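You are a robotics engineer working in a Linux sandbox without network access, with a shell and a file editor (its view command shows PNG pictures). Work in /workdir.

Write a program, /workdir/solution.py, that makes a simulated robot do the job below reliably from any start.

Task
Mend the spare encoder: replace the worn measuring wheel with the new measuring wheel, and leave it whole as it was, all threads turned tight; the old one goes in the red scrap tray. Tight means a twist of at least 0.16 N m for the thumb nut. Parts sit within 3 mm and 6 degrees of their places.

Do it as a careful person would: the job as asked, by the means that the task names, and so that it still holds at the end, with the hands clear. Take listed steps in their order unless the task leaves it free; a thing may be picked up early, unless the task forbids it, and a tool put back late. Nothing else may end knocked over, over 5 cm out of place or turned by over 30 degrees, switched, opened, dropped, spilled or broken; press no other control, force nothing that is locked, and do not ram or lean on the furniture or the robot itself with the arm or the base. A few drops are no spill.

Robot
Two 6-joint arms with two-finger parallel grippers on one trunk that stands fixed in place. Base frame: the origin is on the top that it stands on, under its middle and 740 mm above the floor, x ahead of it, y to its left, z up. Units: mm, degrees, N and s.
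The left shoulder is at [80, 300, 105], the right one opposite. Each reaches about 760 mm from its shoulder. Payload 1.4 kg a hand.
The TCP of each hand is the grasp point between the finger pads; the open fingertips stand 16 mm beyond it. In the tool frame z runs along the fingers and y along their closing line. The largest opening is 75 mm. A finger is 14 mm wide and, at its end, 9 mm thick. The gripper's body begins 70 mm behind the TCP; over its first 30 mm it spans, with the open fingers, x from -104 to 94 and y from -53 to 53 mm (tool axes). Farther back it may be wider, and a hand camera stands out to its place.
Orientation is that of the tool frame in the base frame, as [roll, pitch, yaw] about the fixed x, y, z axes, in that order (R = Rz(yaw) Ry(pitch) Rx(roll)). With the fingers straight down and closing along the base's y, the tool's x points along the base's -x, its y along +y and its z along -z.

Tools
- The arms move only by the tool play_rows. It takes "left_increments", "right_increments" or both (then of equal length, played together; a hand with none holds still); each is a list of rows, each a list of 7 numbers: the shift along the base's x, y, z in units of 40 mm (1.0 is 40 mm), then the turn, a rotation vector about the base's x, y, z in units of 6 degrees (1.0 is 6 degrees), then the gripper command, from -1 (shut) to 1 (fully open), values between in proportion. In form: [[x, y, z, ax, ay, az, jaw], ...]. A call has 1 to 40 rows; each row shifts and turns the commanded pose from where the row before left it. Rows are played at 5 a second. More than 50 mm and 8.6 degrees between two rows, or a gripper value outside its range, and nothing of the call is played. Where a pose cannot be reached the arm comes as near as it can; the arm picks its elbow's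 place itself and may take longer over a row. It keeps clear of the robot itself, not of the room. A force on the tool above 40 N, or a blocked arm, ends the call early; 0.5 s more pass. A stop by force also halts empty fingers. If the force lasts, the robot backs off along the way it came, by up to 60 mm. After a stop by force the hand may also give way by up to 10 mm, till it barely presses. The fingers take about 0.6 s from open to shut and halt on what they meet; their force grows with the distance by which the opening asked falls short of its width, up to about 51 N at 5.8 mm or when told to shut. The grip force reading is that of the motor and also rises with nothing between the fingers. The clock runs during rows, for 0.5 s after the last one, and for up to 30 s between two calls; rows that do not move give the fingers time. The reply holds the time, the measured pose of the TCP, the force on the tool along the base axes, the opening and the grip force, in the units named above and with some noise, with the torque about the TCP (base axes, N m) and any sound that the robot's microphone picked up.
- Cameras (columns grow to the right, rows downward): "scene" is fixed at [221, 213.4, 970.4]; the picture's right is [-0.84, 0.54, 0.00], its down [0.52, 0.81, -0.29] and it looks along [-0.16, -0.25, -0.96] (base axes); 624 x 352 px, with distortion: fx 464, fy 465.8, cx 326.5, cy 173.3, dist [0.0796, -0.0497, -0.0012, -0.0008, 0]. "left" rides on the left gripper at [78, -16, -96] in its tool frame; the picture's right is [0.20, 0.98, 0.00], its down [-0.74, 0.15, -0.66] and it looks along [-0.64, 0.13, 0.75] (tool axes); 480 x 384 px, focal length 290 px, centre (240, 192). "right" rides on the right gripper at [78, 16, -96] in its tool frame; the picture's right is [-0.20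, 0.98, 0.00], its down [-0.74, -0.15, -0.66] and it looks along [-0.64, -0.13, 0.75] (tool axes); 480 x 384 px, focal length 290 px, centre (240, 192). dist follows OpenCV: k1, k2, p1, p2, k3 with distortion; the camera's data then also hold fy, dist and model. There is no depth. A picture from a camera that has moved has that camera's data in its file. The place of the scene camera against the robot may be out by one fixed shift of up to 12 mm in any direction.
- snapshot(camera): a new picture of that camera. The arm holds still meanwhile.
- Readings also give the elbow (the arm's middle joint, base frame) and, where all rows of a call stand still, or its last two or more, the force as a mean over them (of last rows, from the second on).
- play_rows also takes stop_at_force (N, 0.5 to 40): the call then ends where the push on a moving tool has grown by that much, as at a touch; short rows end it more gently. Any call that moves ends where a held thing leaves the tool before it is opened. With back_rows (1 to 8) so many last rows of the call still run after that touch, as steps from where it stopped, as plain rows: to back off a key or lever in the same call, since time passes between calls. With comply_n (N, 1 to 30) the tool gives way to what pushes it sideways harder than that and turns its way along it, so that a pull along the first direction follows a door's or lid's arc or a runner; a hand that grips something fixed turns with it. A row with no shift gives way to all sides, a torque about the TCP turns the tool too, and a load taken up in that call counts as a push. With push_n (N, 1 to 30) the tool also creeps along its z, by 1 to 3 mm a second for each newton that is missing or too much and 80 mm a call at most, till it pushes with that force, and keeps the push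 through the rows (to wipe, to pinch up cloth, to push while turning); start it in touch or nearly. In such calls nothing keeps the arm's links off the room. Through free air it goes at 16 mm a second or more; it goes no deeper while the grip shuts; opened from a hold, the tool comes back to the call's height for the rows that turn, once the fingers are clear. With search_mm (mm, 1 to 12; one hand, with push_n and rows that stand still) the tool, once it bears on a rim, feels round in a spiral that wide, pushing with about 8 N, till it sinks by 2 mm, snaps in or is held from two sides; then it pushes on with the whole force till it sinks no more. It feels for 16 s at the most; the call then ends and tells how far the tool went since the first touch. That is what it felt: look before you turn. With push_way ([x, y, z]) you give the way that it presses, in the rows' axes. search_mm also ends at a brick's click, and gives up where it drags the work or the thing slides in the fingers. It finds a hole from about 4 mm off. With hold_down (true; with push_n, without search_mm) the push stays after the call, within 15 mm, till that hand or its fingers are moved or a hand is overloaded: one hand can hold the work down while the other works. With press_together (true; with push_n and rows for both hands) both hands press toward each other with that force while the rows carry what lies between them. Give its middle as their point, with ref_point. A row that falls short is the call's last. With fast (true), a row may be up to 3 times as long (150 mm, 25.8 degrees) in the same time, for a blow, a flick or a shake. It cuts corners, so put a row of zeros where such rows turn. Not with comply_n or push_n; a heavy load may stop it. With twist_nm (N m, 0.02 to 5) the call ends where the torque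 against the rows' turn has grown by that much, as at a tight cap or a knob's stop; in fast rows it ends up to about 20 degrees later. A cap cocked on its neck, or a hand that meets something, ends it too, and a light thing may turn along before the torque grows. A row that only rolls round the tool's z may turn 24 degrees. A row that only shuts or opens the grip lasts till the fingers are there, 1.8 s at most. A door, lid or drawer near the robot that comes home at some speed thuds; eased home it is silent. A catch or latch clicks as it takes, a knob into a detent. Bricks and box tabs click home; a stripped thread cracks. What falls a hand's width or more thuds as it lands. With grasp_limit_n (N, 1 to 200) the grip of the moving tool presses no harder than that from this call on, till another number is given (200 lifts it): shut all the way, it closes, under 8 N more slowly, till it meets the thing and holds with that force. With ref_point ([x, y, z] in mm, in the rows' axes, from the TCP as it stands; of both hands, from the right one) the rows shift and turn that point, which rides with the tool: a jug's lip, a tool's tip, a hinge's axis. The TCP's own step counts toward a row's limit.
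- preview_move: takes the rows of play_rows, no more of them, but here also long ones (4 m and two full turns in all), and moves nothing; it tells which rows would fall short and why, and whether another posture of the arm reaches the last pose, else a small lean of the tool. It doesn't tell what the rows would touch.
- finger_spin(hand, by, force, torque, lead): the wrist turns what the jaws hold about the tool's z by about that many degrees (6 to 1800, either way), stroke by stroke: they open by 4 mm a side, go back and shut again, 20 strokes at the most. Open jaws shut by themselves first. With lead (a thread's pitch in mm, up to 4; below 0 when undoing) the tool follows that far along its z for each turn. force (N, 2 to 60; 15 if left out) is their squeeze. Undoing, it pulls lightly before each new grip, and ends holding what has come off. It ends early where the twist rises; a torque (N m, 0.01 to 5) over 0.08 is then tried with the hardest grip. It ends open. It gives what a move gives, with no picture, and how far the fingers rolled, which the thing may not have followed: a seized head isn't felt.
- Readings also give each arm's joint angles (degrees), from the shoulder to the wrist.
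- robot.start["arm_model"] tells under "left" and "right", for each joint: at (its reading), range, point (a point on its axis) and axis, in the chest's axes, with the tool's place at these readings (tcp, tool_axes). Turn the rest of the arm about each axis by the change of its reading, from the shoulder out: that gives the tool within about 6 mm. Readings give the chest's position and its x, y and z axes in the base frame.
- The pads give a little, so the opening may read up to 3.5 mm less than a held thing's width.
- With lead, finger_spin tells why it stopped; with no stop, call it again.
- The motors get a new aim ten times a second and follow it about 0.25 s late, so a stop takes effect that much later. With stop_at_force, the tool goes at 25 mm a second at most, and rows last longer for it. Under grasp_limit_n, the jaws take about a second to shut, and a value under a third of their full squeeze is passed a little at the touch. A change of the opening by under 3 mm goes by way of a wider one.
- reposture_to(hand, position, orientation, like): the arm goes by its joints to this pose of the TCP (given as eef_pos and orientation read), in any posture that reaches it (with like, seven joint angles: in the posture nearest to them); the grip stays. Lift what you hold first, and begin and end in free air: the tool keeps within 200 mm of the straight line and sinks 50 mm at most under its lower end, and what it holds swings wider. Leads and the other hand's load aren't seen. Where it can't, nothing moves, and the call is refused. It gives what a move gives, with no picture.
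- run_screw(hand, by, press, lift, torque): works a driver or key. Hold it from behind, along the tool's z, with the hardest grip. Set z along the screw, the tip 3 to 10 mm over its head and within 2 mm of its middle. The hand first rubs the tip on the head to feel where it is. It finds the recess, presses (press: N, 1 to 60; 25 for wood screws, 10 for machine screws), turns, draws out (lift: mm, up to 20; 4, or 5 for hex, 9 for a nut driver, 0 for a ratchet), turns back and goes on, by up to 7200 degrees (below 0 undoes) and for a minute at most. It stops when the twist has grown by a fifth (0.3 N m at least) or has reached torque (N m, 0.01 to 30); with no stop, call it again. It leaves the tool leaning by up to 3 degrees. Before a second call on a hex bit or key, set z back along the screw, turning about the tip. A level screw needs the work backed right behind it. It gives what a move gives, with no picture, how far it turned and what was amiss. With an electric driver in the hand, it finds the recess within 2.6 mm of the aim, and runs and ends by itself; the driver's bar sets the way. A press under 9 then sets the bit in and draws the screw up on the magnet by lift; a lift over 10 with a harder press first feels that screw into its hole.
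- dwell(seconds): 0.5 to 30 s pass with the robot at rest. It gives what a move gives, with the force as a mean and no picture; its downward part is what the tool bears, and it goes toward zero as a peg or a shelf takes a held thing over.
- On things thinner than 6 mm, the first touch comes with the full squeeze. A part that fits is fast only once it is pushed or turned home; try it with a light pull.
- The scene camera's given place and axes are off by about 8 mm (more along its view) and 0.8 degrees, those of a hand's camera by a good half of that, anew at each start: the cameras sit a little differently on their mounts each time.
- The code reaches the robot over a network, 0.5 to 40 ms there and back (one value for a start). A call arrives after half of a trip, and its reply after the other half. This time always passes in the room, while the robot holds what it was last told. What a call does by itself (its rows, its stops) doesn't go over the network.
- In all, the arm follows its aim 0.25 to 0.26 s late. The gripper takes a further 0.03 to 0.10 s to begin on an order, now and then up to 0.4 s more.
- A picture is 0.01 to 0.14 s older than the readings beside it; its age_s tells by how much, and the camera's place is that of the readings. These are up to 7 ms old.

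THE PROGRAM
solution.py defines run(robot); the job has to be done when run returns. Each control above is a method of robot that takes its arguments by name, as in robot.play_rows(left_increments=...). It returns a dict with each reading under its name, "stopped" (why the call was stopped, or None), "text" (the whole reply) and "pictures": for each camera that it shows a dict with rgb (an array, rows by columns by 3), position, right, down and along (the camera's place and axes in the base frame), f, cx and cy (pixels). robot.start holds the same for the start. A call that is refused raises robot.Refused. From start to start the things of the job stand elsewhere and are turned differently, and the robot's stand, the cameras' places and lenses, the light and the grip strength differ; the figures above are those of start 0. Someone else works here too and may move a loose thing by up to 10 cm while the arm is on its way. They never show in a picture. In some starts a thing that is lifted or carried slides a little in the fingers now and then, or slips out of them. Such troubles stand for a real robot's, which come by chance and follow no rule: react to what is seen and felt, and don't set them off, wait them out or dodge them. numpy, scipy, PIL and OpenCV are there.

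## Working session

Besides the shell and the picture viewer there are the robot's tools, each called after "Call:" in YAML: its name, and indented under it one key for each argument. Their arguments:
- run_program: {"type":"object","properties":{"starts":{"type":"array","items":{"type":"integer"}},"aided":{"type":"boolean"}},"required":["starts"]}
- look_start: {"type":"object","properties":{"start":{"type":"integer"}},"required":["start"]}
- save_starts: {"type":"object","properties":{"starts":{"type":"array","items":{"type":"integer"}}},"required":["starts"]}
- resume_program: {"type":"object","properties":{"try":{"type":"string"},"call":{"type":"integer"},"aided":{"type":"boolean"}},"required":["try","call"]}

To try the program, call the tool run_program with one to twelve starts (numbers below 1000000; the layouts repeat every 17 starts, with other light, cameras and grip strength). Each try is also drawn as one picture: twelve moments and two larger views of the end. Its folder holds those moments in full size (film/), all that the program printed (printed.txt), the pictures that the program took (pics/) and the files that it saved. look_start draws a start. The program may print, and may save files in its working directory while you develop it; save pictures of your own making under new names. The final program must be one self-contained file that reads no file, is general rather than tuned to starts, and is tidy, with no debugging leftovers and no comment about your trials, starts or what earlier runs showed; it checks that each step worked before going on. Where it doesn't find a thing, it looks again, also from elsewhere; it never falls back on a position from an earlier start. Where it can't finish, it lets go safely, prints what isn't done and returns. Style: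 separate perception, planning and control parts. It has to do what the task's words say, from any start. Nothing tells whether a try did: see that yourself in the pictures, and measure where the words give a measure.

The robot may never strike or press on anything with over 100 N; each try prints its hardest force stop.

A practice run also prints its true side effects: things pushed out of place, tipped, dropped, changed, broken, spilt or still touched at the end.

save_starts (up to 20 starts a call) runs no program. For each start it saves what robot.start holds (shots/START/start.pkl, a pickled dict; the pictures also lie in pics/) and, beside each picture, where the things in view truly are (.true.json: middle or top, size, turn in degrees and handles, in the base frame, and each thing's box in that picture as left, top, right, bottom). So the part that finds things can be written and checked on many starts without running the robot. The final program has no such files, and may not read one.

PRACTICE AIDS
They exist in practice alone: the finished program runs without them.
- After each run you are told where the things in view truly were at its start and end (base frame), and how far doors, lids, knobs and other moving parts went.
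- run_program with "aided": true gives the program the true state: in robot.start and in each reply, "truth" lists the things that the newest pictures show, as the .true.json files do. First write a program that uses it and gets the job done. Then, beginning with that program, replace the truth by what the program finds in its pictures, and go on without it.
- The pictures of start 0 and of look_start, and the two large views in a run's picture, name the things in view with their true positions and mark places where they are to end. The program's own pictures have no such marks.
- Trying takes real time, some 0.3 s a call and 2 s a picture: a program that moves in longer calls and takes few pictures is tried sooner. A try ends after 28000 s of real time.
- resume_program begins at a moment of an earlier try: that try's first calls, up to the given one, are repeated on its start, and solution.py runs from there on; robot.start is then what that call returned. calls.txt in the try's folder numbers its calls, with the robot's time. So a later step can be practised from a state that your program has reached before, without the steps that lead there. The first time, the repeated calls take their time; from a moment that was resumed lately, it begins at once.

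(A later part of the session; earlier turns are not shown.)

Call:
run_program:
  starts: [0]
  aided: true

```text
start 0: the program ran to its end; ended at 12 s after 24 calls; force stops 0; side effects: none; picture: runs/002_start0/film.png
truly, at the start (base frame, mm): new measuring wheel middle [151.0, 184.0, 12.0], turned -57.0 degrees; thumb nut middle [130.0, 30.0, 111.0], turned -90.0 degrees; worn measuring wheel middle [130.0, 30.0, 78.0], turned -90.0 degrees; red scrap tray top [245.0, -165.0, 4.0], turned -91.0 degrees; scrap tray middle [245.0, -165.0, 14.0], turned -91.0 degrees
truly, at the end (base frame, mm): new measuring wheel middle [151.0, 184.0, 12.0], turned -57.0 degrees; clamp washer middle [130.0, 30.0, 95.0], turned -90.0 degrees; thumb nut middle [130.0, 30.0, 111.0], turned -90.0 degrees; worn measuring wheel middle [130.0, 30.0, 78.0], turned -90.0 degrees; red scrap tray top [245.0, -165.0, 4.0], turned -91.0 degrees; scrap tray middle [245.0, -165.0, 14.0], turned -91.0 degrees
_force: [-0.1, 1.0, -2.8]
left_moment: [-0.09, 0.02, -0.08]
left_grip_width: 75.0
left_grasp_force: 0.0
left_joint angles: [49.7, -17.0, 0.0, 118.3, 79.3, 89.0, 1.0]
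left_elbow: [20.5, 343.9, 356.5]
right_eef_pos: [303.6, -296.2, 125.7]
right_orientation: [179.6, -1.6, -179.8]
right_wrist_force: [0.5, 0.4, 0.0]
right_moment: [0.02, 0.01, -0.01]
right_grip_width: 75.2
right_grasp_force: 0.0
right_joint angles: [0.6, 4.8, 0.0, 99.8, 77.0, 89.6, 0.4]
right_elbow: [102.1, -300.0, 369.6]
left joints allow a turn about the tool's z of: [130.0, -130.0]
chest position: [0.0, 0.1, 105.1]
chest axes: [[1.0, 0.0, 0.0], [0.0, 1.0, 0.0], [0.0, 0.0, 1.0]]
dict_keys(['stopped', 'text', 't', 'left_eef_pos', 'left_orientation', 'left_wrist_force', 'left_moment', 'left_grip_width', 'left_grasp_force', 'left_joint angles', 'left_elbow', 'right_eef_pos', 'right_orientation', 'right_wrist_force', 'right_moment', 'right_grip_width', 'right_grasp_force', 'right_joint angles', 'right_elbow', "left joints allow a turn about the tool's z of", 'chest position', 'chest axes', 'truth', 'pictures']) dict_keys([])
taken dict_keys(['stopped', 'text', 'taken', 'truth', 'pictures'])
PREVIEW every row is in reach
cmd (135, 120, 130) [180.  35. 105.]
t: 12.4
left_eef_pos: [141.3, 123.6, 115.0]
left_orientation: [-178.7, 34.7, 107.8]
left_wrist_force: [1.8, -0.8, 1.8]
left_moment: [0.05, 0.03, 0.09]
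left_grip_width: 75.0
left_grasp_force: 0.1
left_joint angles: [60.8, -41.2, 0.0, 137.1, 50.2, 82.2, -9.4]
left_elbow: [-14.0, 433.4, 304.7]
right_eef_pos: [303.6, -296.2, 125.7]
right_orientation: [179.6, -1.6, -179.8]
right_wrist_force: [-0.1, -0.6, -0.5]
right_moment: [-0.05, -0.01, 0.02]
right_grip_width: 75.2
right_grasp_force: 0.1
right_joint angles: [0.6, 4.8, 0.0, 99.8, 77.0, 89.6, 0.4]
right_elbow: [102.1, -300.0, 369.6]
left joints allow a turn about the tool's z of: [120.0, -140.0]
chest position: [0.0, 0.1, 105.1]
chest axes: [[1.0, 0.0, 0.0], [0.0, 1.0, 0.0], [0.0, 0.0, 1.0]]
dict_keys(['stopped', 'text', 't', 'left_eef_pos', 'left_orientation', 'left_wrist_force', 'left_moment', 'left_grip_width', 'left_grasp_force', 'left_joint angles', 'left_elbow', 'right_eef_pos', 'right_orientation', 'right_wrist_force', 'right_moment', 'right_grip_width', 'right_grasp_force', 'right_joint angles', 'right_elbow', "left joints allow a turn about the tool's z of", 'chest position', 'chest axes', 'truth', 'pictures']) dict_keys([])
taken dict_keys(['stopped', 'text', 'taken', 'truth', 'pictures'])
```

```bash
cd /workdir; ls -R runs/002_start0 | head -60; cat runs/002_start0/calls.txt | cut -c1-200; grep -E "^(cmd|PREVIEW|left_eef|left_ori|left_wrist|left_joint|t:)" runs/002_start0/printed.txt; cat runs/002_start0/pics/*left*.json | head -c 2000
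```

```text
runs/002_start0:
calls.txt
film
film.png
pics
printed.txt
solution.py

runs/002_start0/film:
00_0s.png
01_0s.png
02_5s.png
03_5s.png
04_5s.png
05_5s.png
06_10s.png
07_10s.png
08_10s.png
09_10s.png
10_12s.png
11_12s.png

runs/002_start0/pics:
000_left.json
000_left.png
000_right.json
000_right.png
000_scene.json
000_scene.png
003_left.json
003_left.png
006_left.json
006_left.png
010_left.json
010_left.png
013_left.json
013_left.png
016_left.json
016_left.png
019_left.json
019_left.png
023_left.json
023_left.png
026_left.json
026_left.png
1 0.1 s preview_move
2 1.4 s play_rows
3 1.4 s snapshot
4 1.4 s preview_move
5 3.9 s play_rows
6 3.9 s snapshot
7 4.0 s preview_move
8 5.1 s play_rows
9 5.1 s snapshot
10 5.1 s preview_move
11 6.2 s play_rows
12 6.2 s snapshot
13 6.2 s preview_move
14 7.4 s play_rows
15 7.4 s snapshot
16 7.4 s preview_move
17 8.9 s play_rows
18 8.9 s snapshot
19 8.9 s preview_move
20 10.3 s play_rows
21 10.3 s snapshot
22 10.3 s preview_move
23 12.4 s play_rows
24 12.4 s snapshot
PREVIEW left hand would fall short: row 4 (row 4: joint 4 at its end (1 is at the shoulder); short by 25.0 mm and 5.0 degrees; no clear posture reaches the last pose from here; it does with the tool turned by [6.0, -14.0, 0.0] degrees about the base axes)
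cmd (280, 250, 200) [180.   0. 160.]
t: 1.4
left_eef_pos: [287.3, 259.6, 174.3]
left_orientation: [-179.5, -0.4, 165.9]
left_wrist_force: [-0.2, 0.1, -2.2]
left_joint angles: [10.5, 1.9, 0.0, 91.6, 87.1, 89.6, -3.7]
PREVIEW every row is in reach
cmd (130, 60, 200) [-180.    0.  105.]
t: 3.9
left_eef_pos: [134.8, 73.7, 178.7]
left_orientation: [-179.5, 0.2, 110.1]
left_wrist_force: [-1.0, 5.8, -4.4]
left_joint angles: [71.1, 3.2, 0.0, 89.0, 87.6, 89.6, 1.3]
PREVIEW every row is in reach
cmd (130, 30, 150) [-180.    0.  105.]
t: 5.1
left_eef_pos: [136.5, 40.5, 132.5]
left_orientation: [-179.5, 0.7, 109.9]
left_wrist_force: [1.6, 0.6, 1.3]
left_joint angles: [72.8, 8.6, 0.0, 93.5, 77.2, 89.5, 2.8]
PREVIEW every row is in reach
cmd (130, 100, 150) [-180.    0.  105.]
t: 6.2
left_eef_pos: [134.8, 105.6, 129.5]
left_orientation: [-179.6, 0.0, 110.3]
left_wrist_force: [1.1, -4.1, 2.9]
left_joint angles: [68.8, -4.4, 0.0, 107.8, 76.6, 89.5, -0.9]
PREVIEW every row is in reach
cmd (140, 120, 100) [-180.    0.  105.]
t: 7.4
left_eef_pos: [142.1, 122.9, 87.2]
left_orientation: [-178.9, 1.7, 109.9]
left_wrist_force: [-0.1, -3.3, 6.2]
left_joint angles: [65.2, -8.1, 0.0, 120.5, 66.0, 88.8, -4.9]
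PREVIEW left hand would fall short: row 5 (row 5: the arm would meet the robot's body; short by 10.0 mm and 3.0 degrees; no clear posture reaches the last pose from here; it does with the tool turned by [0.0, 15.0, 0.0] degrees about the base axes)
cmd (151, 184, 70) [180.   0. 130.]
t: 8.9
left_eef_pos: [152.9, 182.1, 52.9]
left_orientation: [-178.7, 0.2, 131.0]
left_wrist_force: [-0.4, 0.4, -0.7]
left_joint angles: [50.0, -15.5, 0.0, 134.4, 60.8, 88.7, 1.0]
PREVIEW every row is in reach
cmd (151, 184, 150) [180.   0. 130.]
t: 10.3
left_eef_pos: [153.2, 184.2, 128.8]
left_orientation: [-179.0, -0.5, 131.3]
left_wrist_force: [-0.1, 1.0, -2.8]
left_joint angles: [49.7, -17.0, 0.0, 118.3, 79.3, 89.0, 1.0]
PREVIEW every row is in reach
cmd (135, 120, 130) [180.  35. 105.]
t: 12.4
left_eef_pos: [141.3, 123.6, 115.0]
left_orientation: [-178.7, 34.7, 107.8]
left_wrist_force: [1.8, -0.8, 1.8]
left_joint angles: [60.8, -41.2, 0.0, 137.1, 50.2, 82.2, -9.4]
{"position": [227.6, 278.3, 225.1], "right": [-0.2052, 0.9787, -0.0061], "down": [0.7469, 0.1606, 0.6452], "along": [0.6325, 0.1279, -0.764], "f": 289.9, "cx": 240.0, "cy": 192.0, "age_s": 0.038}{"position": [207.7, 261.7, 271.9], "right": [0.0439, 0.999, -0.0078], "down": [0.7587, -0.0283, 0.6508], "along": [0.65, -0.0345, -0.7592], "f": 289.9, "cx": 240.0, "cy": 192.0, "age_s": 0.045}{"position": [92.7, 140.4, 275.5], "right": [0.8505, 0.5259, -0.0076], "down": [0.3999, -0.6371, 0.6589], "along": [0.3417, -0.5634, -0.7522], "f": 289.9, "cx": 240.0, "cy": 192.0, "age_s": 0.027}{"position": [94.4, 108.1, 228.8], "right": [0.8521, 0.5233, -0.0101], "down": [0.3965, -0.6329, 0.665], "along": [0.3417, -0.5707, -0.7467], "f": 289.9, "cx": 240.0, "cy": 192.0, "age_s": 0.029}{"position": [92.2, 172.1, 226.7], "right": [0.8489, 0.5285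, -0.0073], "down": [0.4024, -0.6372, 0.6573], "along": [0.3428, -0.561, -0.7535], "f": 289.9, "cx": 240.0, "cy": 192.0, "age_s": 0.031}{"position": [100.3, 192.5, 181.9], "right": [0.8523, 0.5227, -0.0233], "down": [0.3981, -0.6188, 0.6772], "along": [0.3395, -0.5864, -0.7354], "f": 289.9, "cx": 240.0, "cy": 192.0, "age_s": 0.043}{"position": [90.1, 230.7, 150.1], "right": [0.6065, 0.7947, -0.0234], "down": [0.6081, -0.4447, 0.6576], "along": [0.5122, -0.4131, -0.753], "f": 289.9, "cx": 240.0, "cy": 192.0, "age_s": 0.043}{"position": [90.4, 230.9, 226.9], "right": [0.6025, 0.7979, -0.015], "down": [0.6132, -0.4509, 0.6487], "along": [0.5108, -0.4, -0.761], "f": 289.9, "cx": 240.0, "cy": 192.0, "age_s": 0.02}{"position": [90.8, 231.1, 150.9], "right": [0.8859, 0.4442, -0.1332], "down": [0.2298, -0.1713, 0.958], "along": [0.4027, -0.8794, -0.2539], "f": 289.9, "cx": 240.0, "cy": 192.0, "age_s": 0.037}
```

View /workdir/runs/002_start0/film.png

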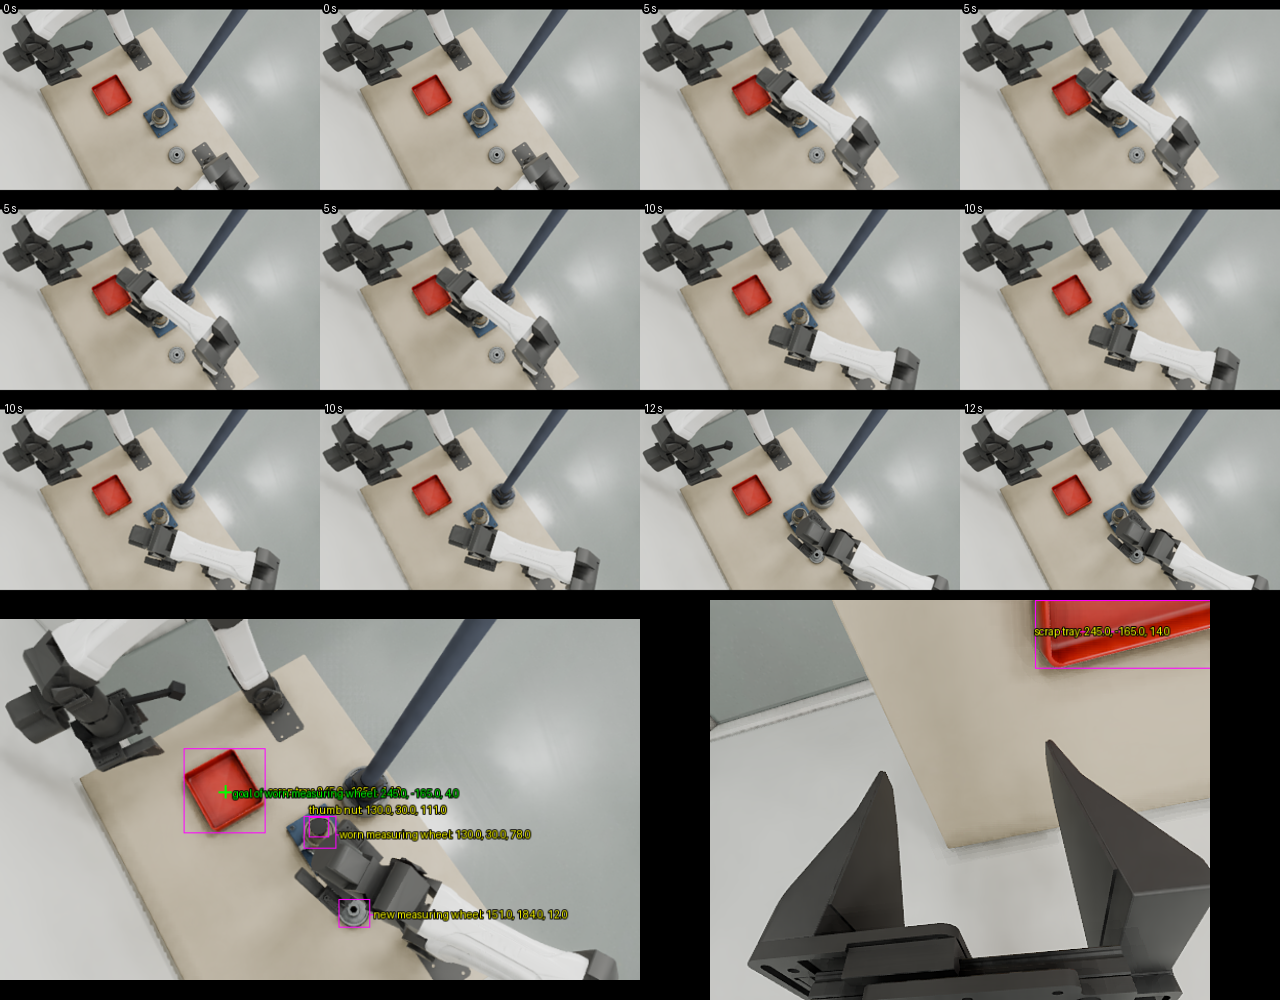

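```bash
cd /workdir; cat > dev/m.py <<'E'
#!/usr/bin/env python3
# montage: m.py out cols scale files...
import sys, cv2, numpy as np, os
out,cols,sc=sys.argv[1],int(sys.argv[2]),float(sys.argv[3])
ims=[]
for f in sys.argv[4:]:
    im=cv2.imread(f); im=cv2.resize(im,None,fx=sc,fy=sc,interpolation=cv2.INTER_CUBIC if sc>1 else cv2.INTER_AREA)
    cv2.putText(im,os.path.basename(f)[:-4],(3,14),0,0.5,(0,0,255),1); ims.append(im)
H=max(i.shape[0] for i in ims); W=max(i.shape[1] for i in ims)
rows=(len(ims)+cols-1)//cols
M=np.zeros((H*rows,W*cols,3),np.uint8)
for k,i in enumerate(ims): M[(k//cols)*H:(k//cols)*H+i.shape[0],(k%cols)*W:(k%cols)*W+i.shape[1]]=i
cv2.imwrite(out,M)
E
chmod +x dev/m.py; cd runs/002_start0/pics; ../../../dev/m.py /workdir/dev/v.png 3 1 006_left.png 010_left.png 013_left.png 016_left.png 019_left.png 026_left.png
```

```text
(no output)
```

View /workdir/dev/v.png

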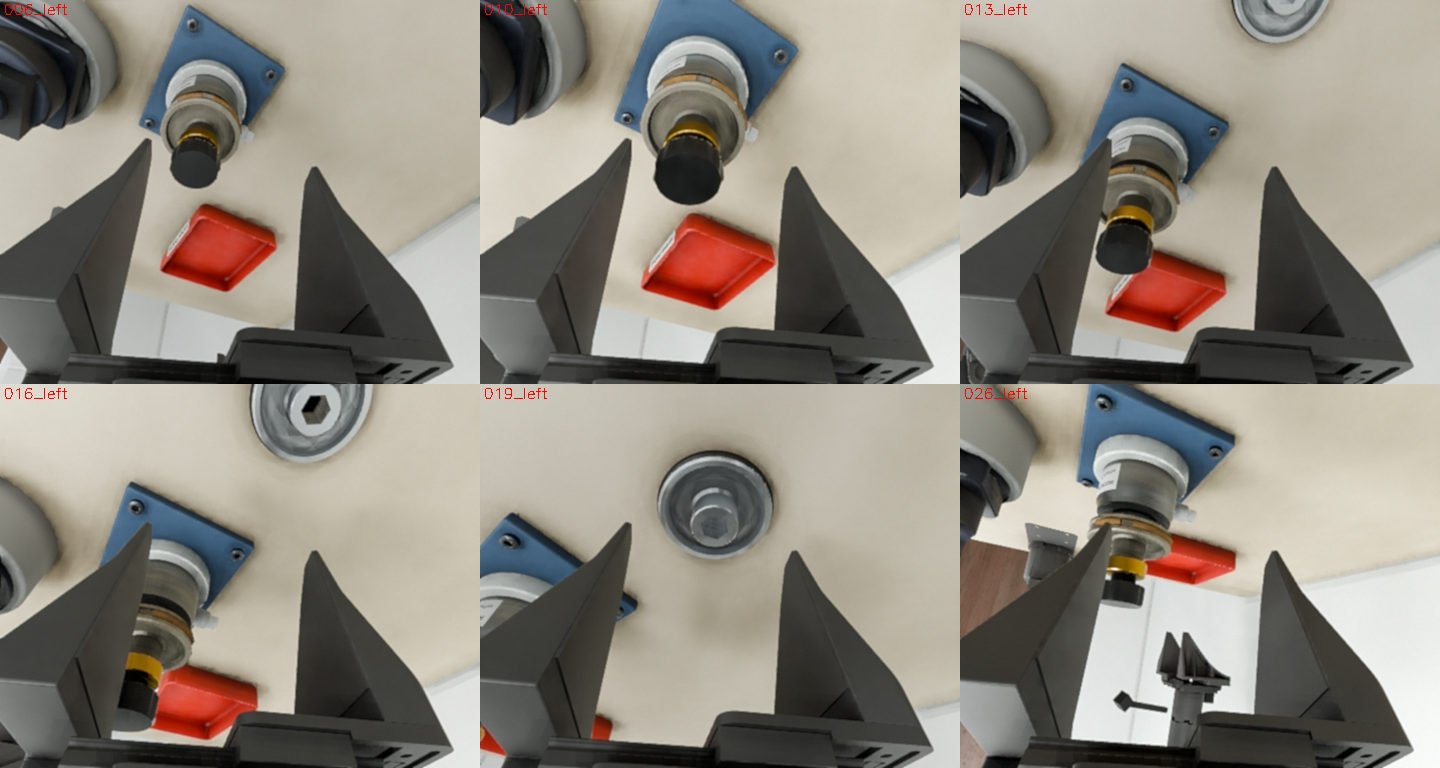

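```bash
cd /workdir; cat > dev/z.py <<'E'
#!/usr/bin/env python3
# zoom montage: z.py out cols size  file:cx,cy,half[,r] ...
import sys, cv2, numpy as np, os
out,cols,S=sys.argv[1],int(sys.argv[2]),int(sys.argv[3])
ims=[]
for a in sys.argv[4:]:
    f,c=a.split(':'); v=c.split(','); cx,cy,h=map(float,v[:3])
    im=cv2.imread(f); k=S/(2*h)
    M=np.array([[k,0,-(cx-h)*k],[0,k,-(cy-h)*k]])
    im=cv2.warpAffine(im,M,(S,S),flags=cv2.INTER_CUBIC)
    if len(v)>3 and 'r' in v[3]: im=im[::-1,::-1].copy()
    if len(v)>3 and 'g' in v[3]: im=(255*(im/255.)**0.55).astype(np.uint8)
    cv2.putText(im,os.path.basename(f)[:-4],(3,14),0,0.5,(0,0,255),1); ims.append(im)
rows=(len(ims)+cols-1)//cols
M=np.zeros((S*rows,S*cols,3),np.uint8)
for k,i in enumerate(ims): M[(k//cols)*S:(k//cols+1)*S,(k%cols)*S:(k%cols+1)*S]=i
cv2.imwrite(out,M)
E
chmod +x dev/z.py; cd runs/002_start0/pics; ../../../dev/z.py /workdir/dev/v.png 3 480 010_left.png:215,120,100,r 013_left.png:180,190,100,r 026_left.png:180,130,110,r 016_left.png:310,30,70,r 019_left.png:235,120,70,r 023_left.png:235,80,70,r
```

```text
(no output)
```

View /workdir/dev/v.png

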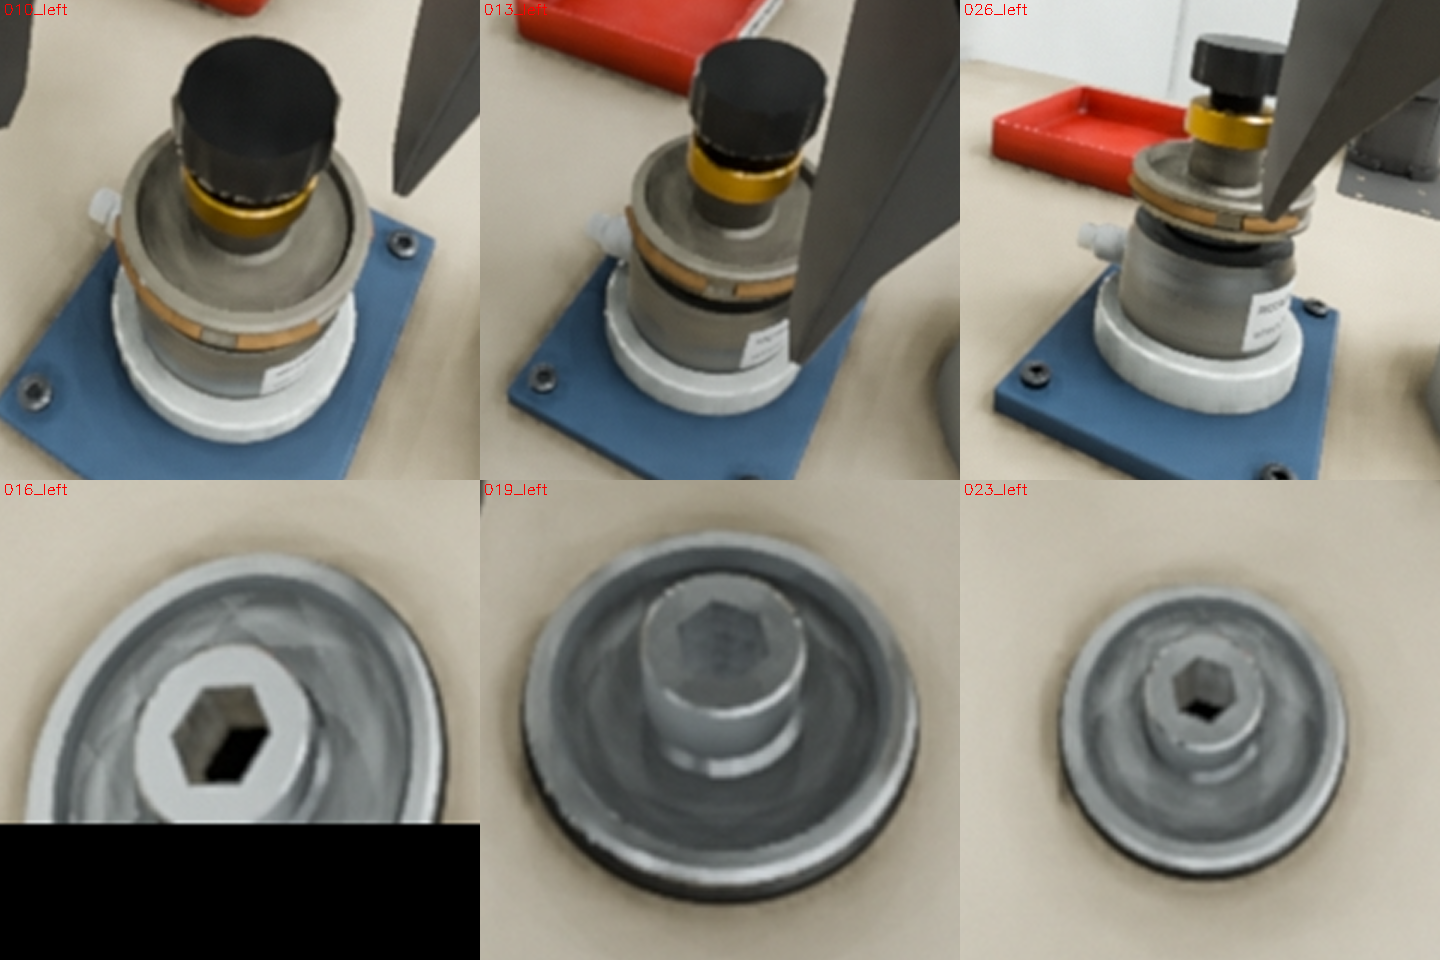

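```bash
cd /workdir; cat > dev/kin.py <<'E'
import numpy as np
from scipy.spatial.transform import Rotation as Rot
class Kin:
    def __init__(s,start,h):
        m=start['arm_model'][h]
        s.idx=[0,1,3,4,5,6]
        s.at=np.array(m['at'])[s.idx]; s.rng=np.array(m['range'])[s.idx]
        c=np.array(start['chest position'])
        s.pt=np.array(m['point'])[s.idx]+c; ax=np.array(m['axis'])[s.idx]; s.ax=ax/np.linalg.norm(ax,axis=1)[:,None]
        s.tcp=np.array(m['tcp'])+c; s.R=Rot.from_matrix(np.array(m['tool_axes']).T).as_matrix()
    def fk(s,q,full=False):
        R=np.eye(3); t=np.zeros(3); P=[];A=[]
        for i in range(6):
            P.append(R@s.pt[i]+t); A.append(R@s.ax[i])
            Ri=Rot.from_rotvec(s.ax[i]*np.radians(q[i]-s.at[i])).as_matrix()
            t=t+R@(s.pt[i]-Ri@s.pt[i]); R=R@Ri
        p=R@s.tcp+t; Rt=R@s.R
        if full: return p,Rt,np.array(P),np.array(A)
        return p,Rt
    def jac(s,q):
        p,R,P,A=s.fk(q,True)
        return np.vstack([np.cross(A,p-P).T*np.pi/180,A.T])
    def ik(s,p,R,q0=None):
        q=np.array(s.at if q0 is None else q0,float)
        W=np.diag([1,1,1,3,3,3.])
        for _ in range(60):
            pc,Rc=s.fk(q)
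            e=np.r_[p-pc,Rot.from_matrix(R@Rc.T).as_rotvec(degrees=True)]
            if np.abs(e).max()<1e-3: break
            J=W@s.jac(q); dq=np.linalg.solve(J.T@J+1e-3*np.eye(6),J.T@W@e)
            q+=dq*min(1,15/np.abs(dq).max())
        return q
def down(yaw,tilt=0):
    return (Rot.from_euler('z',yaw,degrees=True)*Rot.from_euler('y',tilt,degrees=True)*Rot.from_euler('xyz',[180,0,180],degrees=True)).as_matrix()
E
cat > dev/t1.py <<'E'
import pickle,sys; sys.path.insert(0,'/workdir/dev')
from kin import *
np.set_printoptions(precision=1,suppress=True,linewidth=150)
st=pickle.load(open('/workdir/shots/0/start.pkl','rb'))
for h,y in (('left',-75),('right',78)):
    k=Kin(st,h)
    print(h,k.fk(k.at)[0])
    for z in (20,80,120,150,170,190,200,210):
        print(z,[k.ik(np.array([130,30,z]),down(y+d),[abs(y),0,100,80,90,0]) for d in (0,)])
k=Kin(st,'left')
for d in (-120,-90,-60,-30,0,30,60,90,120):
    print(d,k.ik(np.array([130,30,150]),down(-75+d),[75,0,100,80,90,-d]))
for p in [(151,184),(198,184),(-1,140),(122,191),(32,167),(25,147),(191,211),(165,234),(38,120),(14,150),(101,147)]:
    a=np.degrees(np.arctan2(p[1]-300,p[0]-60))
    print(p,round(a),round(np.hypot(p[1]-300,p[0]-60)),k.ik(np.array([*p,18]),down(a),[-a,0,100,80,90,0]))
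E
python3 dev/t1.py
cat > dev/lib.py <<'E'
import numpy as np, pickle, os
from kin import *
np.set_printoptions(precision=2,suppress=True,linewidth=170)
class Rec:
    """logs every call"""
    def __init__(s,robot):
        s.r=robot; s.start=robot.start; s.log=[('start',{},robot.start)]; s.Refused=robot.Refused; s.last=robot.start
    def __getattr__(s,n):
        f=getattr(s.r,n)
        def g(**k):
            o=f(**k); s.log.append((n,k,o))
            if 'left_eef_pos' in o: s.last=o
            return o
        return g
    def save(s,name='log.pkl'):
        pickle.dump(s.log,open(name,'wb'))
def pose(r,h):
    return np.array(r[h+'_eef_pos'],float), Rot.from_euler('xyz',r[h+'_orientation'],degrees=True).as_matrix()
def rows(p0,R0,p1,R1,jaw,step=25,ang=6):
    dp=np.array(p1)-p0; dr=Rot.from_matrix(R1@R0.T).as_rotvec(degrees=True)
    n=int(max(1,np.ceil(np.linalg.norm(dp)/step),np.ceil(np.linalg.norm(dr)/ang)))
    return [[*map(float,dp/n/40),*map(float,dr/n/6),jaw] for _ in range(n)]
def brief(r,h):
    return f"t{r['t']} p{r[h+'_eef_pos']} o{r[h+'_orientation']} F{r[h+'_wrist_force']} M{r[h+'_moment']} w{r[h+'_grip_width']} g{r[h+'_grasp_force']} q{[x for i,x in enumerate(r[h+'_joint angles']) if i!=2]} {r['stopped'] or ''}"
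def extra(r):
    return ' | '.join(l for l in r['text'].split('\n') if not l.startswith(('left_','right_','chest','t:','left joints','right joints')))
E
cat > solution.py <<'E'
import sys; sys.path.insert(0,'/workdir/dev')
from lib import *
def run(robot):
    print(os.getcwd())
    rb=Rec(robot); h='left'
    def play(rw,**k):
        r=rb.play_rows(**{h+'_increments':rw},**k); return r
    p,R=pose(rb.last,h)
    r=play(rows(p,R,(200,130,160),down(-50),1)); print(brief(r,h))
    r=play(rows(np.array([200,130,160.]),down(-50),(130,30,160),down(-75),1)); print(brief(r,h))
    for i in range(3):
        r=play([[0,0,0,0,0,0,1]]*2); print('zero',brief(r,h))
    for ax in range(3):
        for sg in (1,-1,1):
            for i in range(6 if sg>0 else 12):
                d=[0]*6+[1]; d[ax]=sg*1.5/40
                r=play([d]); print(ax,sg,brief(r,h))
    rb.save()
E
```

```text
left [304.8 295.8 127. ]
20 [array([ 75.4,  15.6, 111.3,  53.1,  90. ,   0.4])]
80 [array([ 75.4,  11.9, 101.7,  66.4,  90. ,   0.4])]
120 [array([75.4, 11.1, 93.6, 75.3, 90. ,  0.4])]
150 [array([75.4, 11.4, 86.4, 82.2, 90. ,  0.4])]
170 [array([75.4, 12.1, 81. , 87. , 90. ,  0.4])]
190 [array([75.4, 13.2, 74.9, 91.9, 90. ,  0.4])]
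200 [array([75.4, 13.9, 71.6, 94.5, 90. ,  0.4])]
210 [array([75.4, 14.8, 68.1, 97.1, 90. ,  0.4])]
right [ 303.7 -296.   125.8]
20 [array([78. , 27.4, 94.6, 58. , 90. ,  0. ])]
80 [array([78. , 24.7, 84.7, 70.6, 90. ,  0. ])]
120 [array([78. , 24.5, 75.9, 79.6, 90. ,  0. ])]
150 [array([78. , 25.4, 67.7, 86.9, 90. ,  0. ])]
170 [array([78. , 26.7, 61.1, 92.2, 90. ,  0. ])]
190 [array([78. , 28.8, 53.2, 98.1, 90. ,  0. ])]
200 [array([ 78. ,  30.2,  48.5, 101.3,  90. ,   0. ])]
210 [array([ 78. ,  32.1,  42.9, 105. ,  90. ,   0. ])]
-120 [ 83.9  -2.4 101.3  81.1  90.  248.9]
-90 [ 84.4   2.5  96.4  81.1  90.  279.4]
-60 [ 82.7   7.1  91.4  81.5  90.  -52.4]
-30 [ 79.4  10.3  87.7  82.   90.  -25.6]
0 [75.4 11.4 86.4 82.2 90.   0.4]
30 [71.4 10.2 87.8 82.  90.  26.4]
60 [68.2  7.  91.6 81.5 90.  53.2]
90 [66.5  2.3 96.6 81.1 90.  81.5]
120 [  67.1   -2.6  101.5   81.1   90.  -247.9]
(151, 184) -52 147 [ 51.9 -12.7 140.9  51.8  90.    0. ]
(198, 184) -40 180 [ 40.1  -4.9 134.5  50.4  90.    0. ]
(-1, 140) -111 171 [110.9  -7.  136.3  50.7  90.   -0. ]
(122, 191) -60 125 [ 60.4 -18.3 144.8  53.5  90.    0. ]
(32, 167) -102 136 [101.9 -15.6 143.   52.6  90.   -0. ]
(25, 147) -103 157 [102.9 -10.4 139.1  51.3  90.   -0. ]
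(191, 211) -34 158 [ 34.2 -10.  138.9  51.2  90.    0. ]
(165, 234) -32 124 [ 32.2 -18.7 145.1  53.7  90.    0. ]
(38, 120) -97 181 [ 97.   -4.7 134.3  50.4  90.   -0. ]
(14, 150) -107 157 [107.  -10.4 139.1  51.3  90.   -0. ]
(101, 147) -75 158 [ 75.  -10.  138.8  51.2  90.   -0. ]
```

Call:
run_program:
  starts: [0]
  aided: true

```text
start 0: the program ran to its end; ended at 58 s after 77 calls; force stops 0; side effects: none; picture: runs/003_start0/film.png
truly, at the start (base frame, mm): new measuring wheel middle [151.0, 184.0, 12.0], turned -57.0 degrees; thumb nut middle [130.0, 30.0, 111.0], turned -90.0 degrees; worn measuring wheel middle [130.0, 30.0, 78.0], turned -90.0 degrees; red scrap tray top [245.0, -165.0, 4.0], turned -91.0 degrees; scrap tray middle [245.0, -165.0, 14.0], turned -91.0 degrees
truly, at the end (base frame, mm): new measuring wheel middle [151.0, 184.0, 12.0], turned -57.0 degrees; thumb nut middle [130.0, 30.0, 111.0], turned -90.0 degrees; worn measuring wheel middle [130.0, 30.0, 78.0], turned -90.0 degrees; red scrap tray top [245.0, -165.0, 4.0], turned -91.0 degrees; scrap tray middle [245.0, -165.0, 14.0], turned -91.0 degrees
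0.04, -0.01] w75.0 g0.1 q[75.4, 12.4, 81.7, 86.3, 89.6, 0.4] 
2 -1 t46.9 p[129.6, 28.7, 165.3] o[-179.6, -0.3, 105.0] F[0.9, -4.9, 1.7] M[0.05, 0.06, 0.04] w75.0 g0.1 q[75.3, 12.4, 81.7, 86.2, 89.6, 0.4] 
2 -1 t47.6 p[129.6, 29.1, 163.6] o[-179.6, -0.5, 105.1] F[1.1, -5.0, 3.4] M[0.07, 0.1, 0.02] w75.0 g0.0 q[75.3, 12.4, 82.1, 86.0, 89.6, 0.4] 
2 -1 t48.4 p[129.7, 30.0, 161.6] o[-179.6, -0.7, 105.1] F[0.9, -3.9, 1.7] M[0.03, 0.04, 0.03] w75.0 g0.0 q[75.2, 12.4, 82.6, 85.7, 89.6, 0.4] 
2 -1 t49.1 p[129.5, 29.6, 160.2] o[-179.6, -0.7, 105.1] F[1.8, -3.5, 2.7] M[0.06, 0.06, -0.01] w75.0 g0.0 q[75.3, 12.4, 82.9, 85.4, 89.6, 0.4] 
2 -1 t49.8 p[129.3, 29.7, 158.2] o[-179.6, -0.7, 105.1] F[1.0, -5.0, 2.4] M[0.09, 0.08, 0.03] w75.0 g0.0 q[75.3, 12.3, 83.5, 85.0, 89.6, 0.4] 
2 -1 t50.5 p[129.4, 29.4, 157.1] o[-179.6, -0.7, 105.1] F[1.3, -3.8, 2.0] M[-0.01, 0.04, 0.01] w75.0 g0.0 q[75.3, 12.3, 83.7, 84.7, 89.6, 0.4] 
2 -1 t51.2 p[129.4, 29.9, 155.6] o[-179.6, -0.8, 105.1] F[0.8, -3.9, 2.1] M[0.09, 0.05, 0.03] w75.0 g0.1 q[75.3, 12.2, 84.2, 84.3, 89.6, 0.4] 
2 -1 t52.0 p[128.8, 30.3, 154.8] o[-179.6, -0.8, 105.0] F[1.3, -3.6, 1.5] M[0.04, 0.07, 0.01] w75.0 g0.0 q[75.4, 12.2, 84.5, 84.2, 89.6, 0.4] 
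2 -1 t52.7 p[129.0, 30.5, 152.6] o[-179.6, -0.8, 105.0] F[0.9, -4.6, 2.2] M[0.04, 0.04, 0.01] w75.0 g0.0 q[75.4, 12.0, 85.1, 83.6, 89.6, 0.4] 
2 -1 t53.4 p[129.2, 30.2, 152.4] o[-179.6, -0.7, 105.1] F[0.8, -4.5, 2.1] M[0.05, 0.06, -0.01] w75.0 g0.0 q[75.3, 12.0, 85.2, 83.5, 89.6, 0.4] 
2 -1 t54.1 p[129.2, 30.0, 150.1] o[-179.6, -0.7, 105.1] F[1.5, -4.4, 1.9] M[0.05, 0.03, 0.02] w75.0 g0.0 q[75.3, 12.0, 85.7, 83.0, 89.6, 0.4] 
2 1 t54.8 p[129.2, 30.2, 150.1] o[-179.7, -0.7, 105.1] F[1.1, -2.8, 1.2] M[0.03, 0.04, 0.01] w75.0 g0.0 q[75.3, 12.0, 85.7, 83.1, 89.6, 0.4] 
2 1 t55.5 p[129.1, 30.4, 150.2] o[-179.7, -0.8, 105.1] F[-0.2, -0.3, -1.0] M[-0.03, 0.04, 0.03] w75.0 g0.0 q[75.3, 12.0, 85.6, 83.1, 89.6, 0.4] 
2 1 t56.3 p[128.9, 30.3, 150.8] o[-179.7, -0.8, 105.0] F[0.4, 1.3, -2.4] M[-0.07, 0.01, 0.0] w75.0 g0.0 q[75.4, 12.0, 85.5, 83.2, 89.6, 0.4] 
2 1 t57.0 p[128.8, 30.0, 152.1] o[-179.7, -0.7, 105.0] F[0.0, 3.5, -4.5] M[-0.09, -0.01, -0.04] w75.0 g0.0 q[75.4, 12.1, 85.2, 83.5, 89.6, 0.4] 
2 1 t57.7 p[129.2, 29.8, 153.6] o[-179.7, -0.6, 105.0] F[0.2, 1.4, -2.2] M[-0.06, -0.03, 0.01] w75.0 g0.0 q[75.3, 12.0, 84.8, 83.7, 89.6, 0.4] 
2 1 t58.4 p[129.4, 29.9, 155.6] o[-179.7, -0.6, 105.1] F[-1.2, -0.6, -2.2] M[-0.06, -0.01, 0.0] w75.0 g0.1 q[75.3, 12.0, 84.4, 84.1, 89.6, 0.4]
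```

```bash
cd /workdir; ls runs/003_start0; head -32 runs/003_start0/printed.txt | sed 's/M\[[^]]*\] w75.0 g0..//'; sed -n '33,55p' runs/003_start0/printed.txt | cut -d' ' -f1-6
```

```text
calls.txt
film
film.png
log.pkl
pics
printed.txt
solution.py
/workdir/runs/003_start0
t2.4 p[199.6, 130.5, 160.1] o[-179.5, 0.3, 129.8] F[1.2, -0.7, 0.3]  q[50.2, -1.7, 98.3, 83.1, 89.5, 0.0] 
t3.9 p[128.9, 32.0, 160.0] o[-179.6, 0.1, 105.7] F[-1.7, 7.7, -5.1]  q[75.2, 11.0, 84.5, 84.4, 89.6, 0.9] 
zero t4.8 p[128.9, 31.8, 160.3] o[-179.6, 0.2, 105.6] F[-0.6, 3.9, -1.7]  q[75.2, 11.0, 84.4, 84.4, 89.6, 0.8] 
zero t5.7 p[128.9, 31.7, 160.4] o[-179.6, 0.2, 105.6] F[-0.3, 4.4, -2.2]  q[75.2, 11.0, 84.4, 84.4, 89.6, 0.8] 
zero t6.6 p[128.9, 31.7, 160.4] o[-179.6, 0.2, 105.6] F[-0.7, 3.8, -1.6]  q[75.2, 11.0, 84.4, 84.4, 89.6, 0.8] 
0 1 t7.3 p[129.4, 31.3, 160.4] o[-179.6, 0.2, 105.6] F[-0.6, 4.5, -2.1]  q[75.1, 11.1, 84.2, 84.4, 89.6, 0.7] 
0 1 t8.1 p[130.4, 31.0, 160.5] o[-179.6, 0.2, 105.5] F[-1.5, 4.5, -2.7]  q[75.0, 11.3, 84.0, 84.4, 89.6, 0.5] 
0 1 t8.8 p[131.7, 30.8, 160.6] o[-179.6, 0.3, 105.2] F[-1.8, 1.9, -0.9]  q[74.8, 11.3, 84.1, 84.3, 89.6, 0.0] 
0 1 t9.5 p[133.2, 31.1, 160.4] o[-179.6, 0.2, 105.2] F[-2.2, 4.6, -2.6]  q[74.6, 11.4, 83.9, 84.5, 89.6, -0.2] 
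0 1 t10.2 p[134.9, 31.3, 160.8] o[-179.6, 0.3, 105.2] F[-2.0, 4.6, -2.3]  q[74.3, 11.5, 83.8, 84.5, 89.6, -0.5] 
0 1 t10.9 p[135.8, 30.9, 159.5] o[-179.6, 0.1, 105.2] F[-1.1, 4.3, -2.9]  q[74.1, 11.7, 83.7, 84.5, 89.6, -0.7] 
0 -1 t11.7 p[135.7, 30.8, 159.6] o[-179.6, 0.1, 105.2] F[-1.1, 1.7, -0.8]  q[74.1, 11.7, 83.7, 84.5, 89.6, -0.6] 
0 -1 t12.5 p[134.4, 30.5, 160.0] o[-179.6, 0.1, 105.0] F[1.1, 0.3, 0.2]  q[74.4, 11.7, 83.7, 84.5, 89.6, -0.6] 
0 -1 t13.2 p[134.2, 30.8, 160.1] o[-179.6, 0.1, 105.0] F[-0.3, 1.3, -2.2]  q[74.4, 11.7, 83.7, 84.6, 89.6, -0.6] 
0 -1 t13.9 p[133.9, 30.5, 160.1] o[-179.6, 0.1, 104.9] F[0.9, 1.2, -2.0]  q[74.5, 11.7, 83.7, 84.5, 89.6, -0.6] 
0 -1 t14.6 p[132.6, 30.4, 160.0] o[-179.6, 0.1, 104.8] F[1.1, 1.5, -1.2]  q[74.7, 11.7, 83.7, 84.5, 89.6, -0.5] 
0 -1 t15.4 p[131.0, 29.8, 160.2] o[-179.6, 0.1, 104.7] F[0.8, 0.3, -0.2]  q[75.1, 11.6, 83.7, 84.5, 89.6, -0.2] 
0 -1 t16.1 p[129.8, 29.6, 160.1] o[-179.6, 0.1, 104.7] F[1.6, -1.0, 0.4]  q[75.3, 11.6, 83.7, 84.5, 89.6, 0.1] 
0 -1 t16.8 p[128.7, 29.3, 160.2] o[-179.6, 0.1, 104.7] F[1.3, -0.9, 0.9]  q[75.5, 11.6, 83.7, 84.5, 89.6, 0.2] 
0 -1 t17.5 p[126.6, 28.9, 160.3] o[-179.6, 0.1, 104.7] F[1.9, -2.2, 2.2]  q[75.8, 11.6, 83.7, 84.5, 89.6, 0.6] 
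0 -1 t18.2 p[125.6, 29.2, 159.7] o[-179.6, 0.0, 104.7] F[1.8, -2.8, 1.8]  q[76.0, 11.6, 83.9, 84.5, 89.6, 0.7] 
0 -1 t18.9 p[124.1, 29.0, 159.7] o[-179.6, 0.0, 104.7] F[2.0, -3.0, 0.6]  q[76.3, 11.6, 83.9, 84.6, 89.6, 1.0] 
0 -1 t19.7 p[122.4, 28.8, 159.7] o[-179.6, 0.0, 104.7] F[1.4, -2.3, 0.8]  q[76.6, 11.6, 83.9, 84.6, 89.6, 1.3] 
0 1 t20.4 p[123.0, 28.8, 159.6] o[-179.6, -0.1, 104.8] F[0.9, -1.1, 0.7]  q[76.5, 11.6, 83.9, 84.6, 89.6, 1.3] 
0 1 t21.1 p[124.0, 28.8, 159.7] o[-179.6, -0.1, 104.9] F[-0.4, -1.1, 0.4]  q[76.3, 11.6, 83.9, 84.6, 89.6, 1.2] 
0 1 t21.8 p[124.0, 28.8, 159.6] o[-179.6, -0.1, 104.9] F[-0.6, -0.1, -0.8]  q[76.3, 11.6, 83.9, 84.6, 89.6, 1.2] 
0 1 t22.5 p[124.8, 29.1, 159.6] o[-179.6, -0.1, 105.1] F[-1.7, 3.0, -2.5]  q[76.1, 11.6, 83.9, 84.6, 89.6, 1.2] 
0 1 t23.3 p[126.5, 29.4, 159.5] o[-179.6, 0.0, 105.2] F[-0.2, -1.2, 1.1]  q[75.8, 11.6, 83.9, 84.5, 89.6, 1.0] 
0 1 t24.0 p[128.2, 29.9, 159.5] o[-179.6, -0.1, 105.2] F[-1.3, 1.1, -0.9]  q[75.5, 11.6, 83.9, 84.6, 89.6, 0.7] 
1 1 t24.7 p[128.3, 29.8, 159.4] o[-179.6, 0.0, 105.2] F[-0.1, -3.0, 2.3]  q[75.5, 11.6, 83.9, 84.5, 89.6, 0.7] 
1 1 t25.4 p[129.2, 30.5, 159.1] o[-179.6, -0.1, 105.2] F[-0.1, -3.4, 1.5]  q[75.3, 11.6, 84.0, 84.5, 89.6, 0.5] 
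1 1 t26.1 p[129.0, 31.5, 158.7]
1 1 t26.8 p[128.5, 33.9, 158.5]
1 1 t27.6 p[128.4, 35.2, 158.7]
1 1 t28.3 p[127.7, 37.6, 157.9]
1 -1 t29.0 p[127.4, 37.8, 158.0]
1 -1 t29.7 p[127.5, 37.7, 158.0]
1 -1 t30.4 p[127.6, 37.3, 158.7]
1 -1 t31.1 p[128.4, 36.0, 159.8]
1 -1 t31.9 p[128.6, 34.4, 160.4]
1 -1 t32.6 p[129.0, 31.9, 160.5]
1 -1 t33.3 p[128.8, 30.7, 160.6]
1 -1 t34.0 p[128.6, 28.7, 160.7]
1 -1 t34.7 p[128.9, 27.2, 160.6]
1 -1 t35.5 p[129.8, 25.0, 160.3]
1 -1 t36.2 p[129.5, 24.6, 159.8]
1 -1 t36.9 p[130.5, 22.2, 159.8]
1 1 t37.6 p[130.6, 22.2, 159.9]
1 1 t38.3 p[130.7, 22.2, 159.9]
1 1 t39.0 p[130.4, 22.2, 159.9]
1 1 t39.8 p[130.7, 23.7, 158.9]
1 1 t40.5 p[130.4, 24.6, 158.5]
1 1 t41.2 p[129.9, 27.3, 158.8]
2 1 t41.9 p[129.2, 27.3, 158.7]
```

```bash
cd /workdir; cat > solution.py <<'E'
import sys; sys.path.insert(0,'/workdir/dev')
from lib import *
def run(robot):
    rb=Rec(robot)
    for h,sg,y0 in (('left',1,-75),('right',-1,78)):
        p,R=pose(rb.last,h); home=(p,R)
        seq=[((200,30+sg*110,160),y0+sg*25,0)]
        for pos,dy,tl in [((130,30,165),0,0),((130,30-sg*40,165),0,0),((130,30-sg*70,150),0,0),((130,30-sg*30,150),30,0),((130,30-sg*30,150),-30,0),((130,30,150),60*sg,0),((130,30,150),100*sg,0),((130,30,150),0,0),((130,30,160),0,-20),((130,30-sg*30,160),0,15),((140,30+sg*30,150),0,-30),((140,30+sg*70,120),0,-45),((160,30+sg*70,90),0,-50),((160,30+sg*70,160),0,-10)]:
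            seq.append((pos,y0+dy,tl))
        seq.append(((200,30+sg*110,160),y0+sg*25,0))
        for tgt,yaw,tilt in seq:
            rw=rows(p,R,tgt,down(yaw,tilt),1)
            pv=rb.preview_move(**{h+'_increments':rw})
            if 'every row' not in pv['text']:
                print('skip',tgt,yaw,tilt,pv['text'][:150]); continue
            r=rb.play_rows(**{h+'_increments':rw+[[0]*6+[1]]})
            print(h,tgt,yaw,tilt,brief(r,h)[:70])
            p,R=np.array(tgt,float),down(yaw,tilt)
            rb.snapshot(camera=h)
        rb.play_rows(**{h+'_increments':rows(p,R,*home,1)})
    rb.save()
E
```

```text
(no output)
```

Call:
run_program:
  starts: [0]
  aided: true

```text
start 0: the program ran to its end; ended at 54 s after 82 calls; force stops 0; side effects: none; picture: runs/004_start0/film.png
truly, at the start (base frame, mm): new measuring wheel middle [151.0, 184.0, 12.0], turned -57.0 degrees; thumb nut middle [130.0, 30.0, 111.0], turned -90.0 degrees; worn measuring wheel middle [130.0, 30.0, 78.0], turned -90.0 degrees; red scrap tray top [245.0, -165.0, 4.0], turned -91.0 degrees; scrap tray middle [245.0, -165.0, 14.0], turned -91.0 degrees
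truly, at the end (base frame, mm): new measuring wheel middle [151.0, 184.0, 12.0], turned -57.0 degrees; clamp washer middle [130.0, 30.0, 95.0], turned -90.0 degrees; thumb nut middle [130.0, 30.0, 111.0], turned -90.0 degrees; worn measuring wheel middle [130.0, 30.0, 78.0], turned -90.0 degrees; red scrap tray top [245.0, -165.0, 4.0], turned -91.0 degrees; scrap tray middle [245.0, -165.0, 14.0], turned -91.0 degrees
 -75 -45 t25.4 p[140.6, 99.8, 121.3] o[-179.9, 44.9, 105.3] F[-0.6, -2.0, 2.8] 
skip (160, 100, 90) -75 -50 left hand would fall short: row 1, 2 (row 1: the arm would meet the robot's body; short by 14.0 mm and 2.0 degrees; another posture of the arm reaches
left (160, 100, 160) -75 -10 t27.4 p[158.1, 101.0, 159.6] o[-179.5, 10.3, 105.3] F[-2.2, 3.9, -3.3]
left (200, 140, 160) -50 0 t29.1 p[198.7, 140.1, 159.3] o[-179.6, 0.3, 129.4] F[-2.7, 2.0, -3.1] 
right (200, -80, 160) 53 0 t34.3 p[198.2, -82.5, 160.0] o[179.6, 0.5, -127.0] F[-2.3, -5.7, -4.0]
skip (130, 30, 165) 78 0 right hand would fall short: row 6 (row 6: joint 4 at its end (1 is at the shoulder); short by 22.0 mm and 4.0 degrees; no clear posture reaches the l
skip (130, 70, 165) 78 0 right hand would fall short: row 5, 6, 7 (row 5: joint 4 at its end (1 is at the shoulder); short by 23.0 mm and 3.0 degrees; no clear posture reaches
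skip (130, 100, 150) 78 0 right hand would fall short: row 6, 7, 8 (row 6: joint 4 at its end (1 is at the shoulder); short by 25.0 mm and 3.0 degrees; no clear posture reaches
skip (130, 60, 150) 108 0 right hand would fall short: row 10 (row 10: joint 4 at its end (1 is at the shoulder); short by 16.0 mm and 5.0 degrees; no clear posture reaches the
skip (130, 60, 150) 48 0 right hand would fall short: row 7 (row 7: joint 4 at its end (1 is at the shoulder); short by 12.0 mm and 0.0 degrees; no clear posture reaches the l
right (130, 30, 150) 18 0 t36.3 p[130.3, 27.1, 151.1] o[179.7, 0.2, -161.8] F[-1.2, -5.2, -2.6] 
right (130, 30, 150) -22 0 t38.4 p[128.3, 30.9, 147.5] o[-179.6, 0.1, 158.5] F[0.7, 4.9, 1.3] M[-
right (130, 30, 150) 78 0 t42.5 p[130.3, 27.4, 149.9] o[180.0, 0.3, -102.8] F[-0.9, -8.0, -4.0] 
right (130, 30, 160) 78 -20 t44.1 p[129.4, 30.7, 157.3] o[179.6, 19.5, -102.4] F[1.5, 2.6, 0.3] M[
skip (130, 60, 160) 78 15 right hand would fall short: row 4, 5, 6 (row 4: joint 4 at its end (1 is at the shoulder); short by 5.0 mm and 6.0 degrees; no clear posture reaches 
right (140, 0, 150) 78 -30 t45.3 p[139.3, 1.2, 147.8] o[-179.9, 29.7, -102.3] F[0.1, 3.8, 3.4] M[
right (140, -40, 120) 78 -45 t46.6 p[138.9, -38.9, 121.7] o[-180.0, 44.9, -102.1] F[0.3, 4.0, 3.5] 
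right (160, -40, 90) 78 -50 t47.8 p[159.4, -39.2, 90.6] o[180.0, 49.6, -102.2] F[0.4, 3.1, 1.4] M[
right (160, -40, 160) 78 -10 t49.9 p[159.0, -41.8, 159.5] o[179.8, 10.4, -102.0] F[-1.6, -4.2, -4.0
right (200, -80, 160) 53 0 t51.7 p[197.3, -80.2, 158.5] o[179.5, 0.0, -126.5] F[-3.4, -2.2, -1.4]
```

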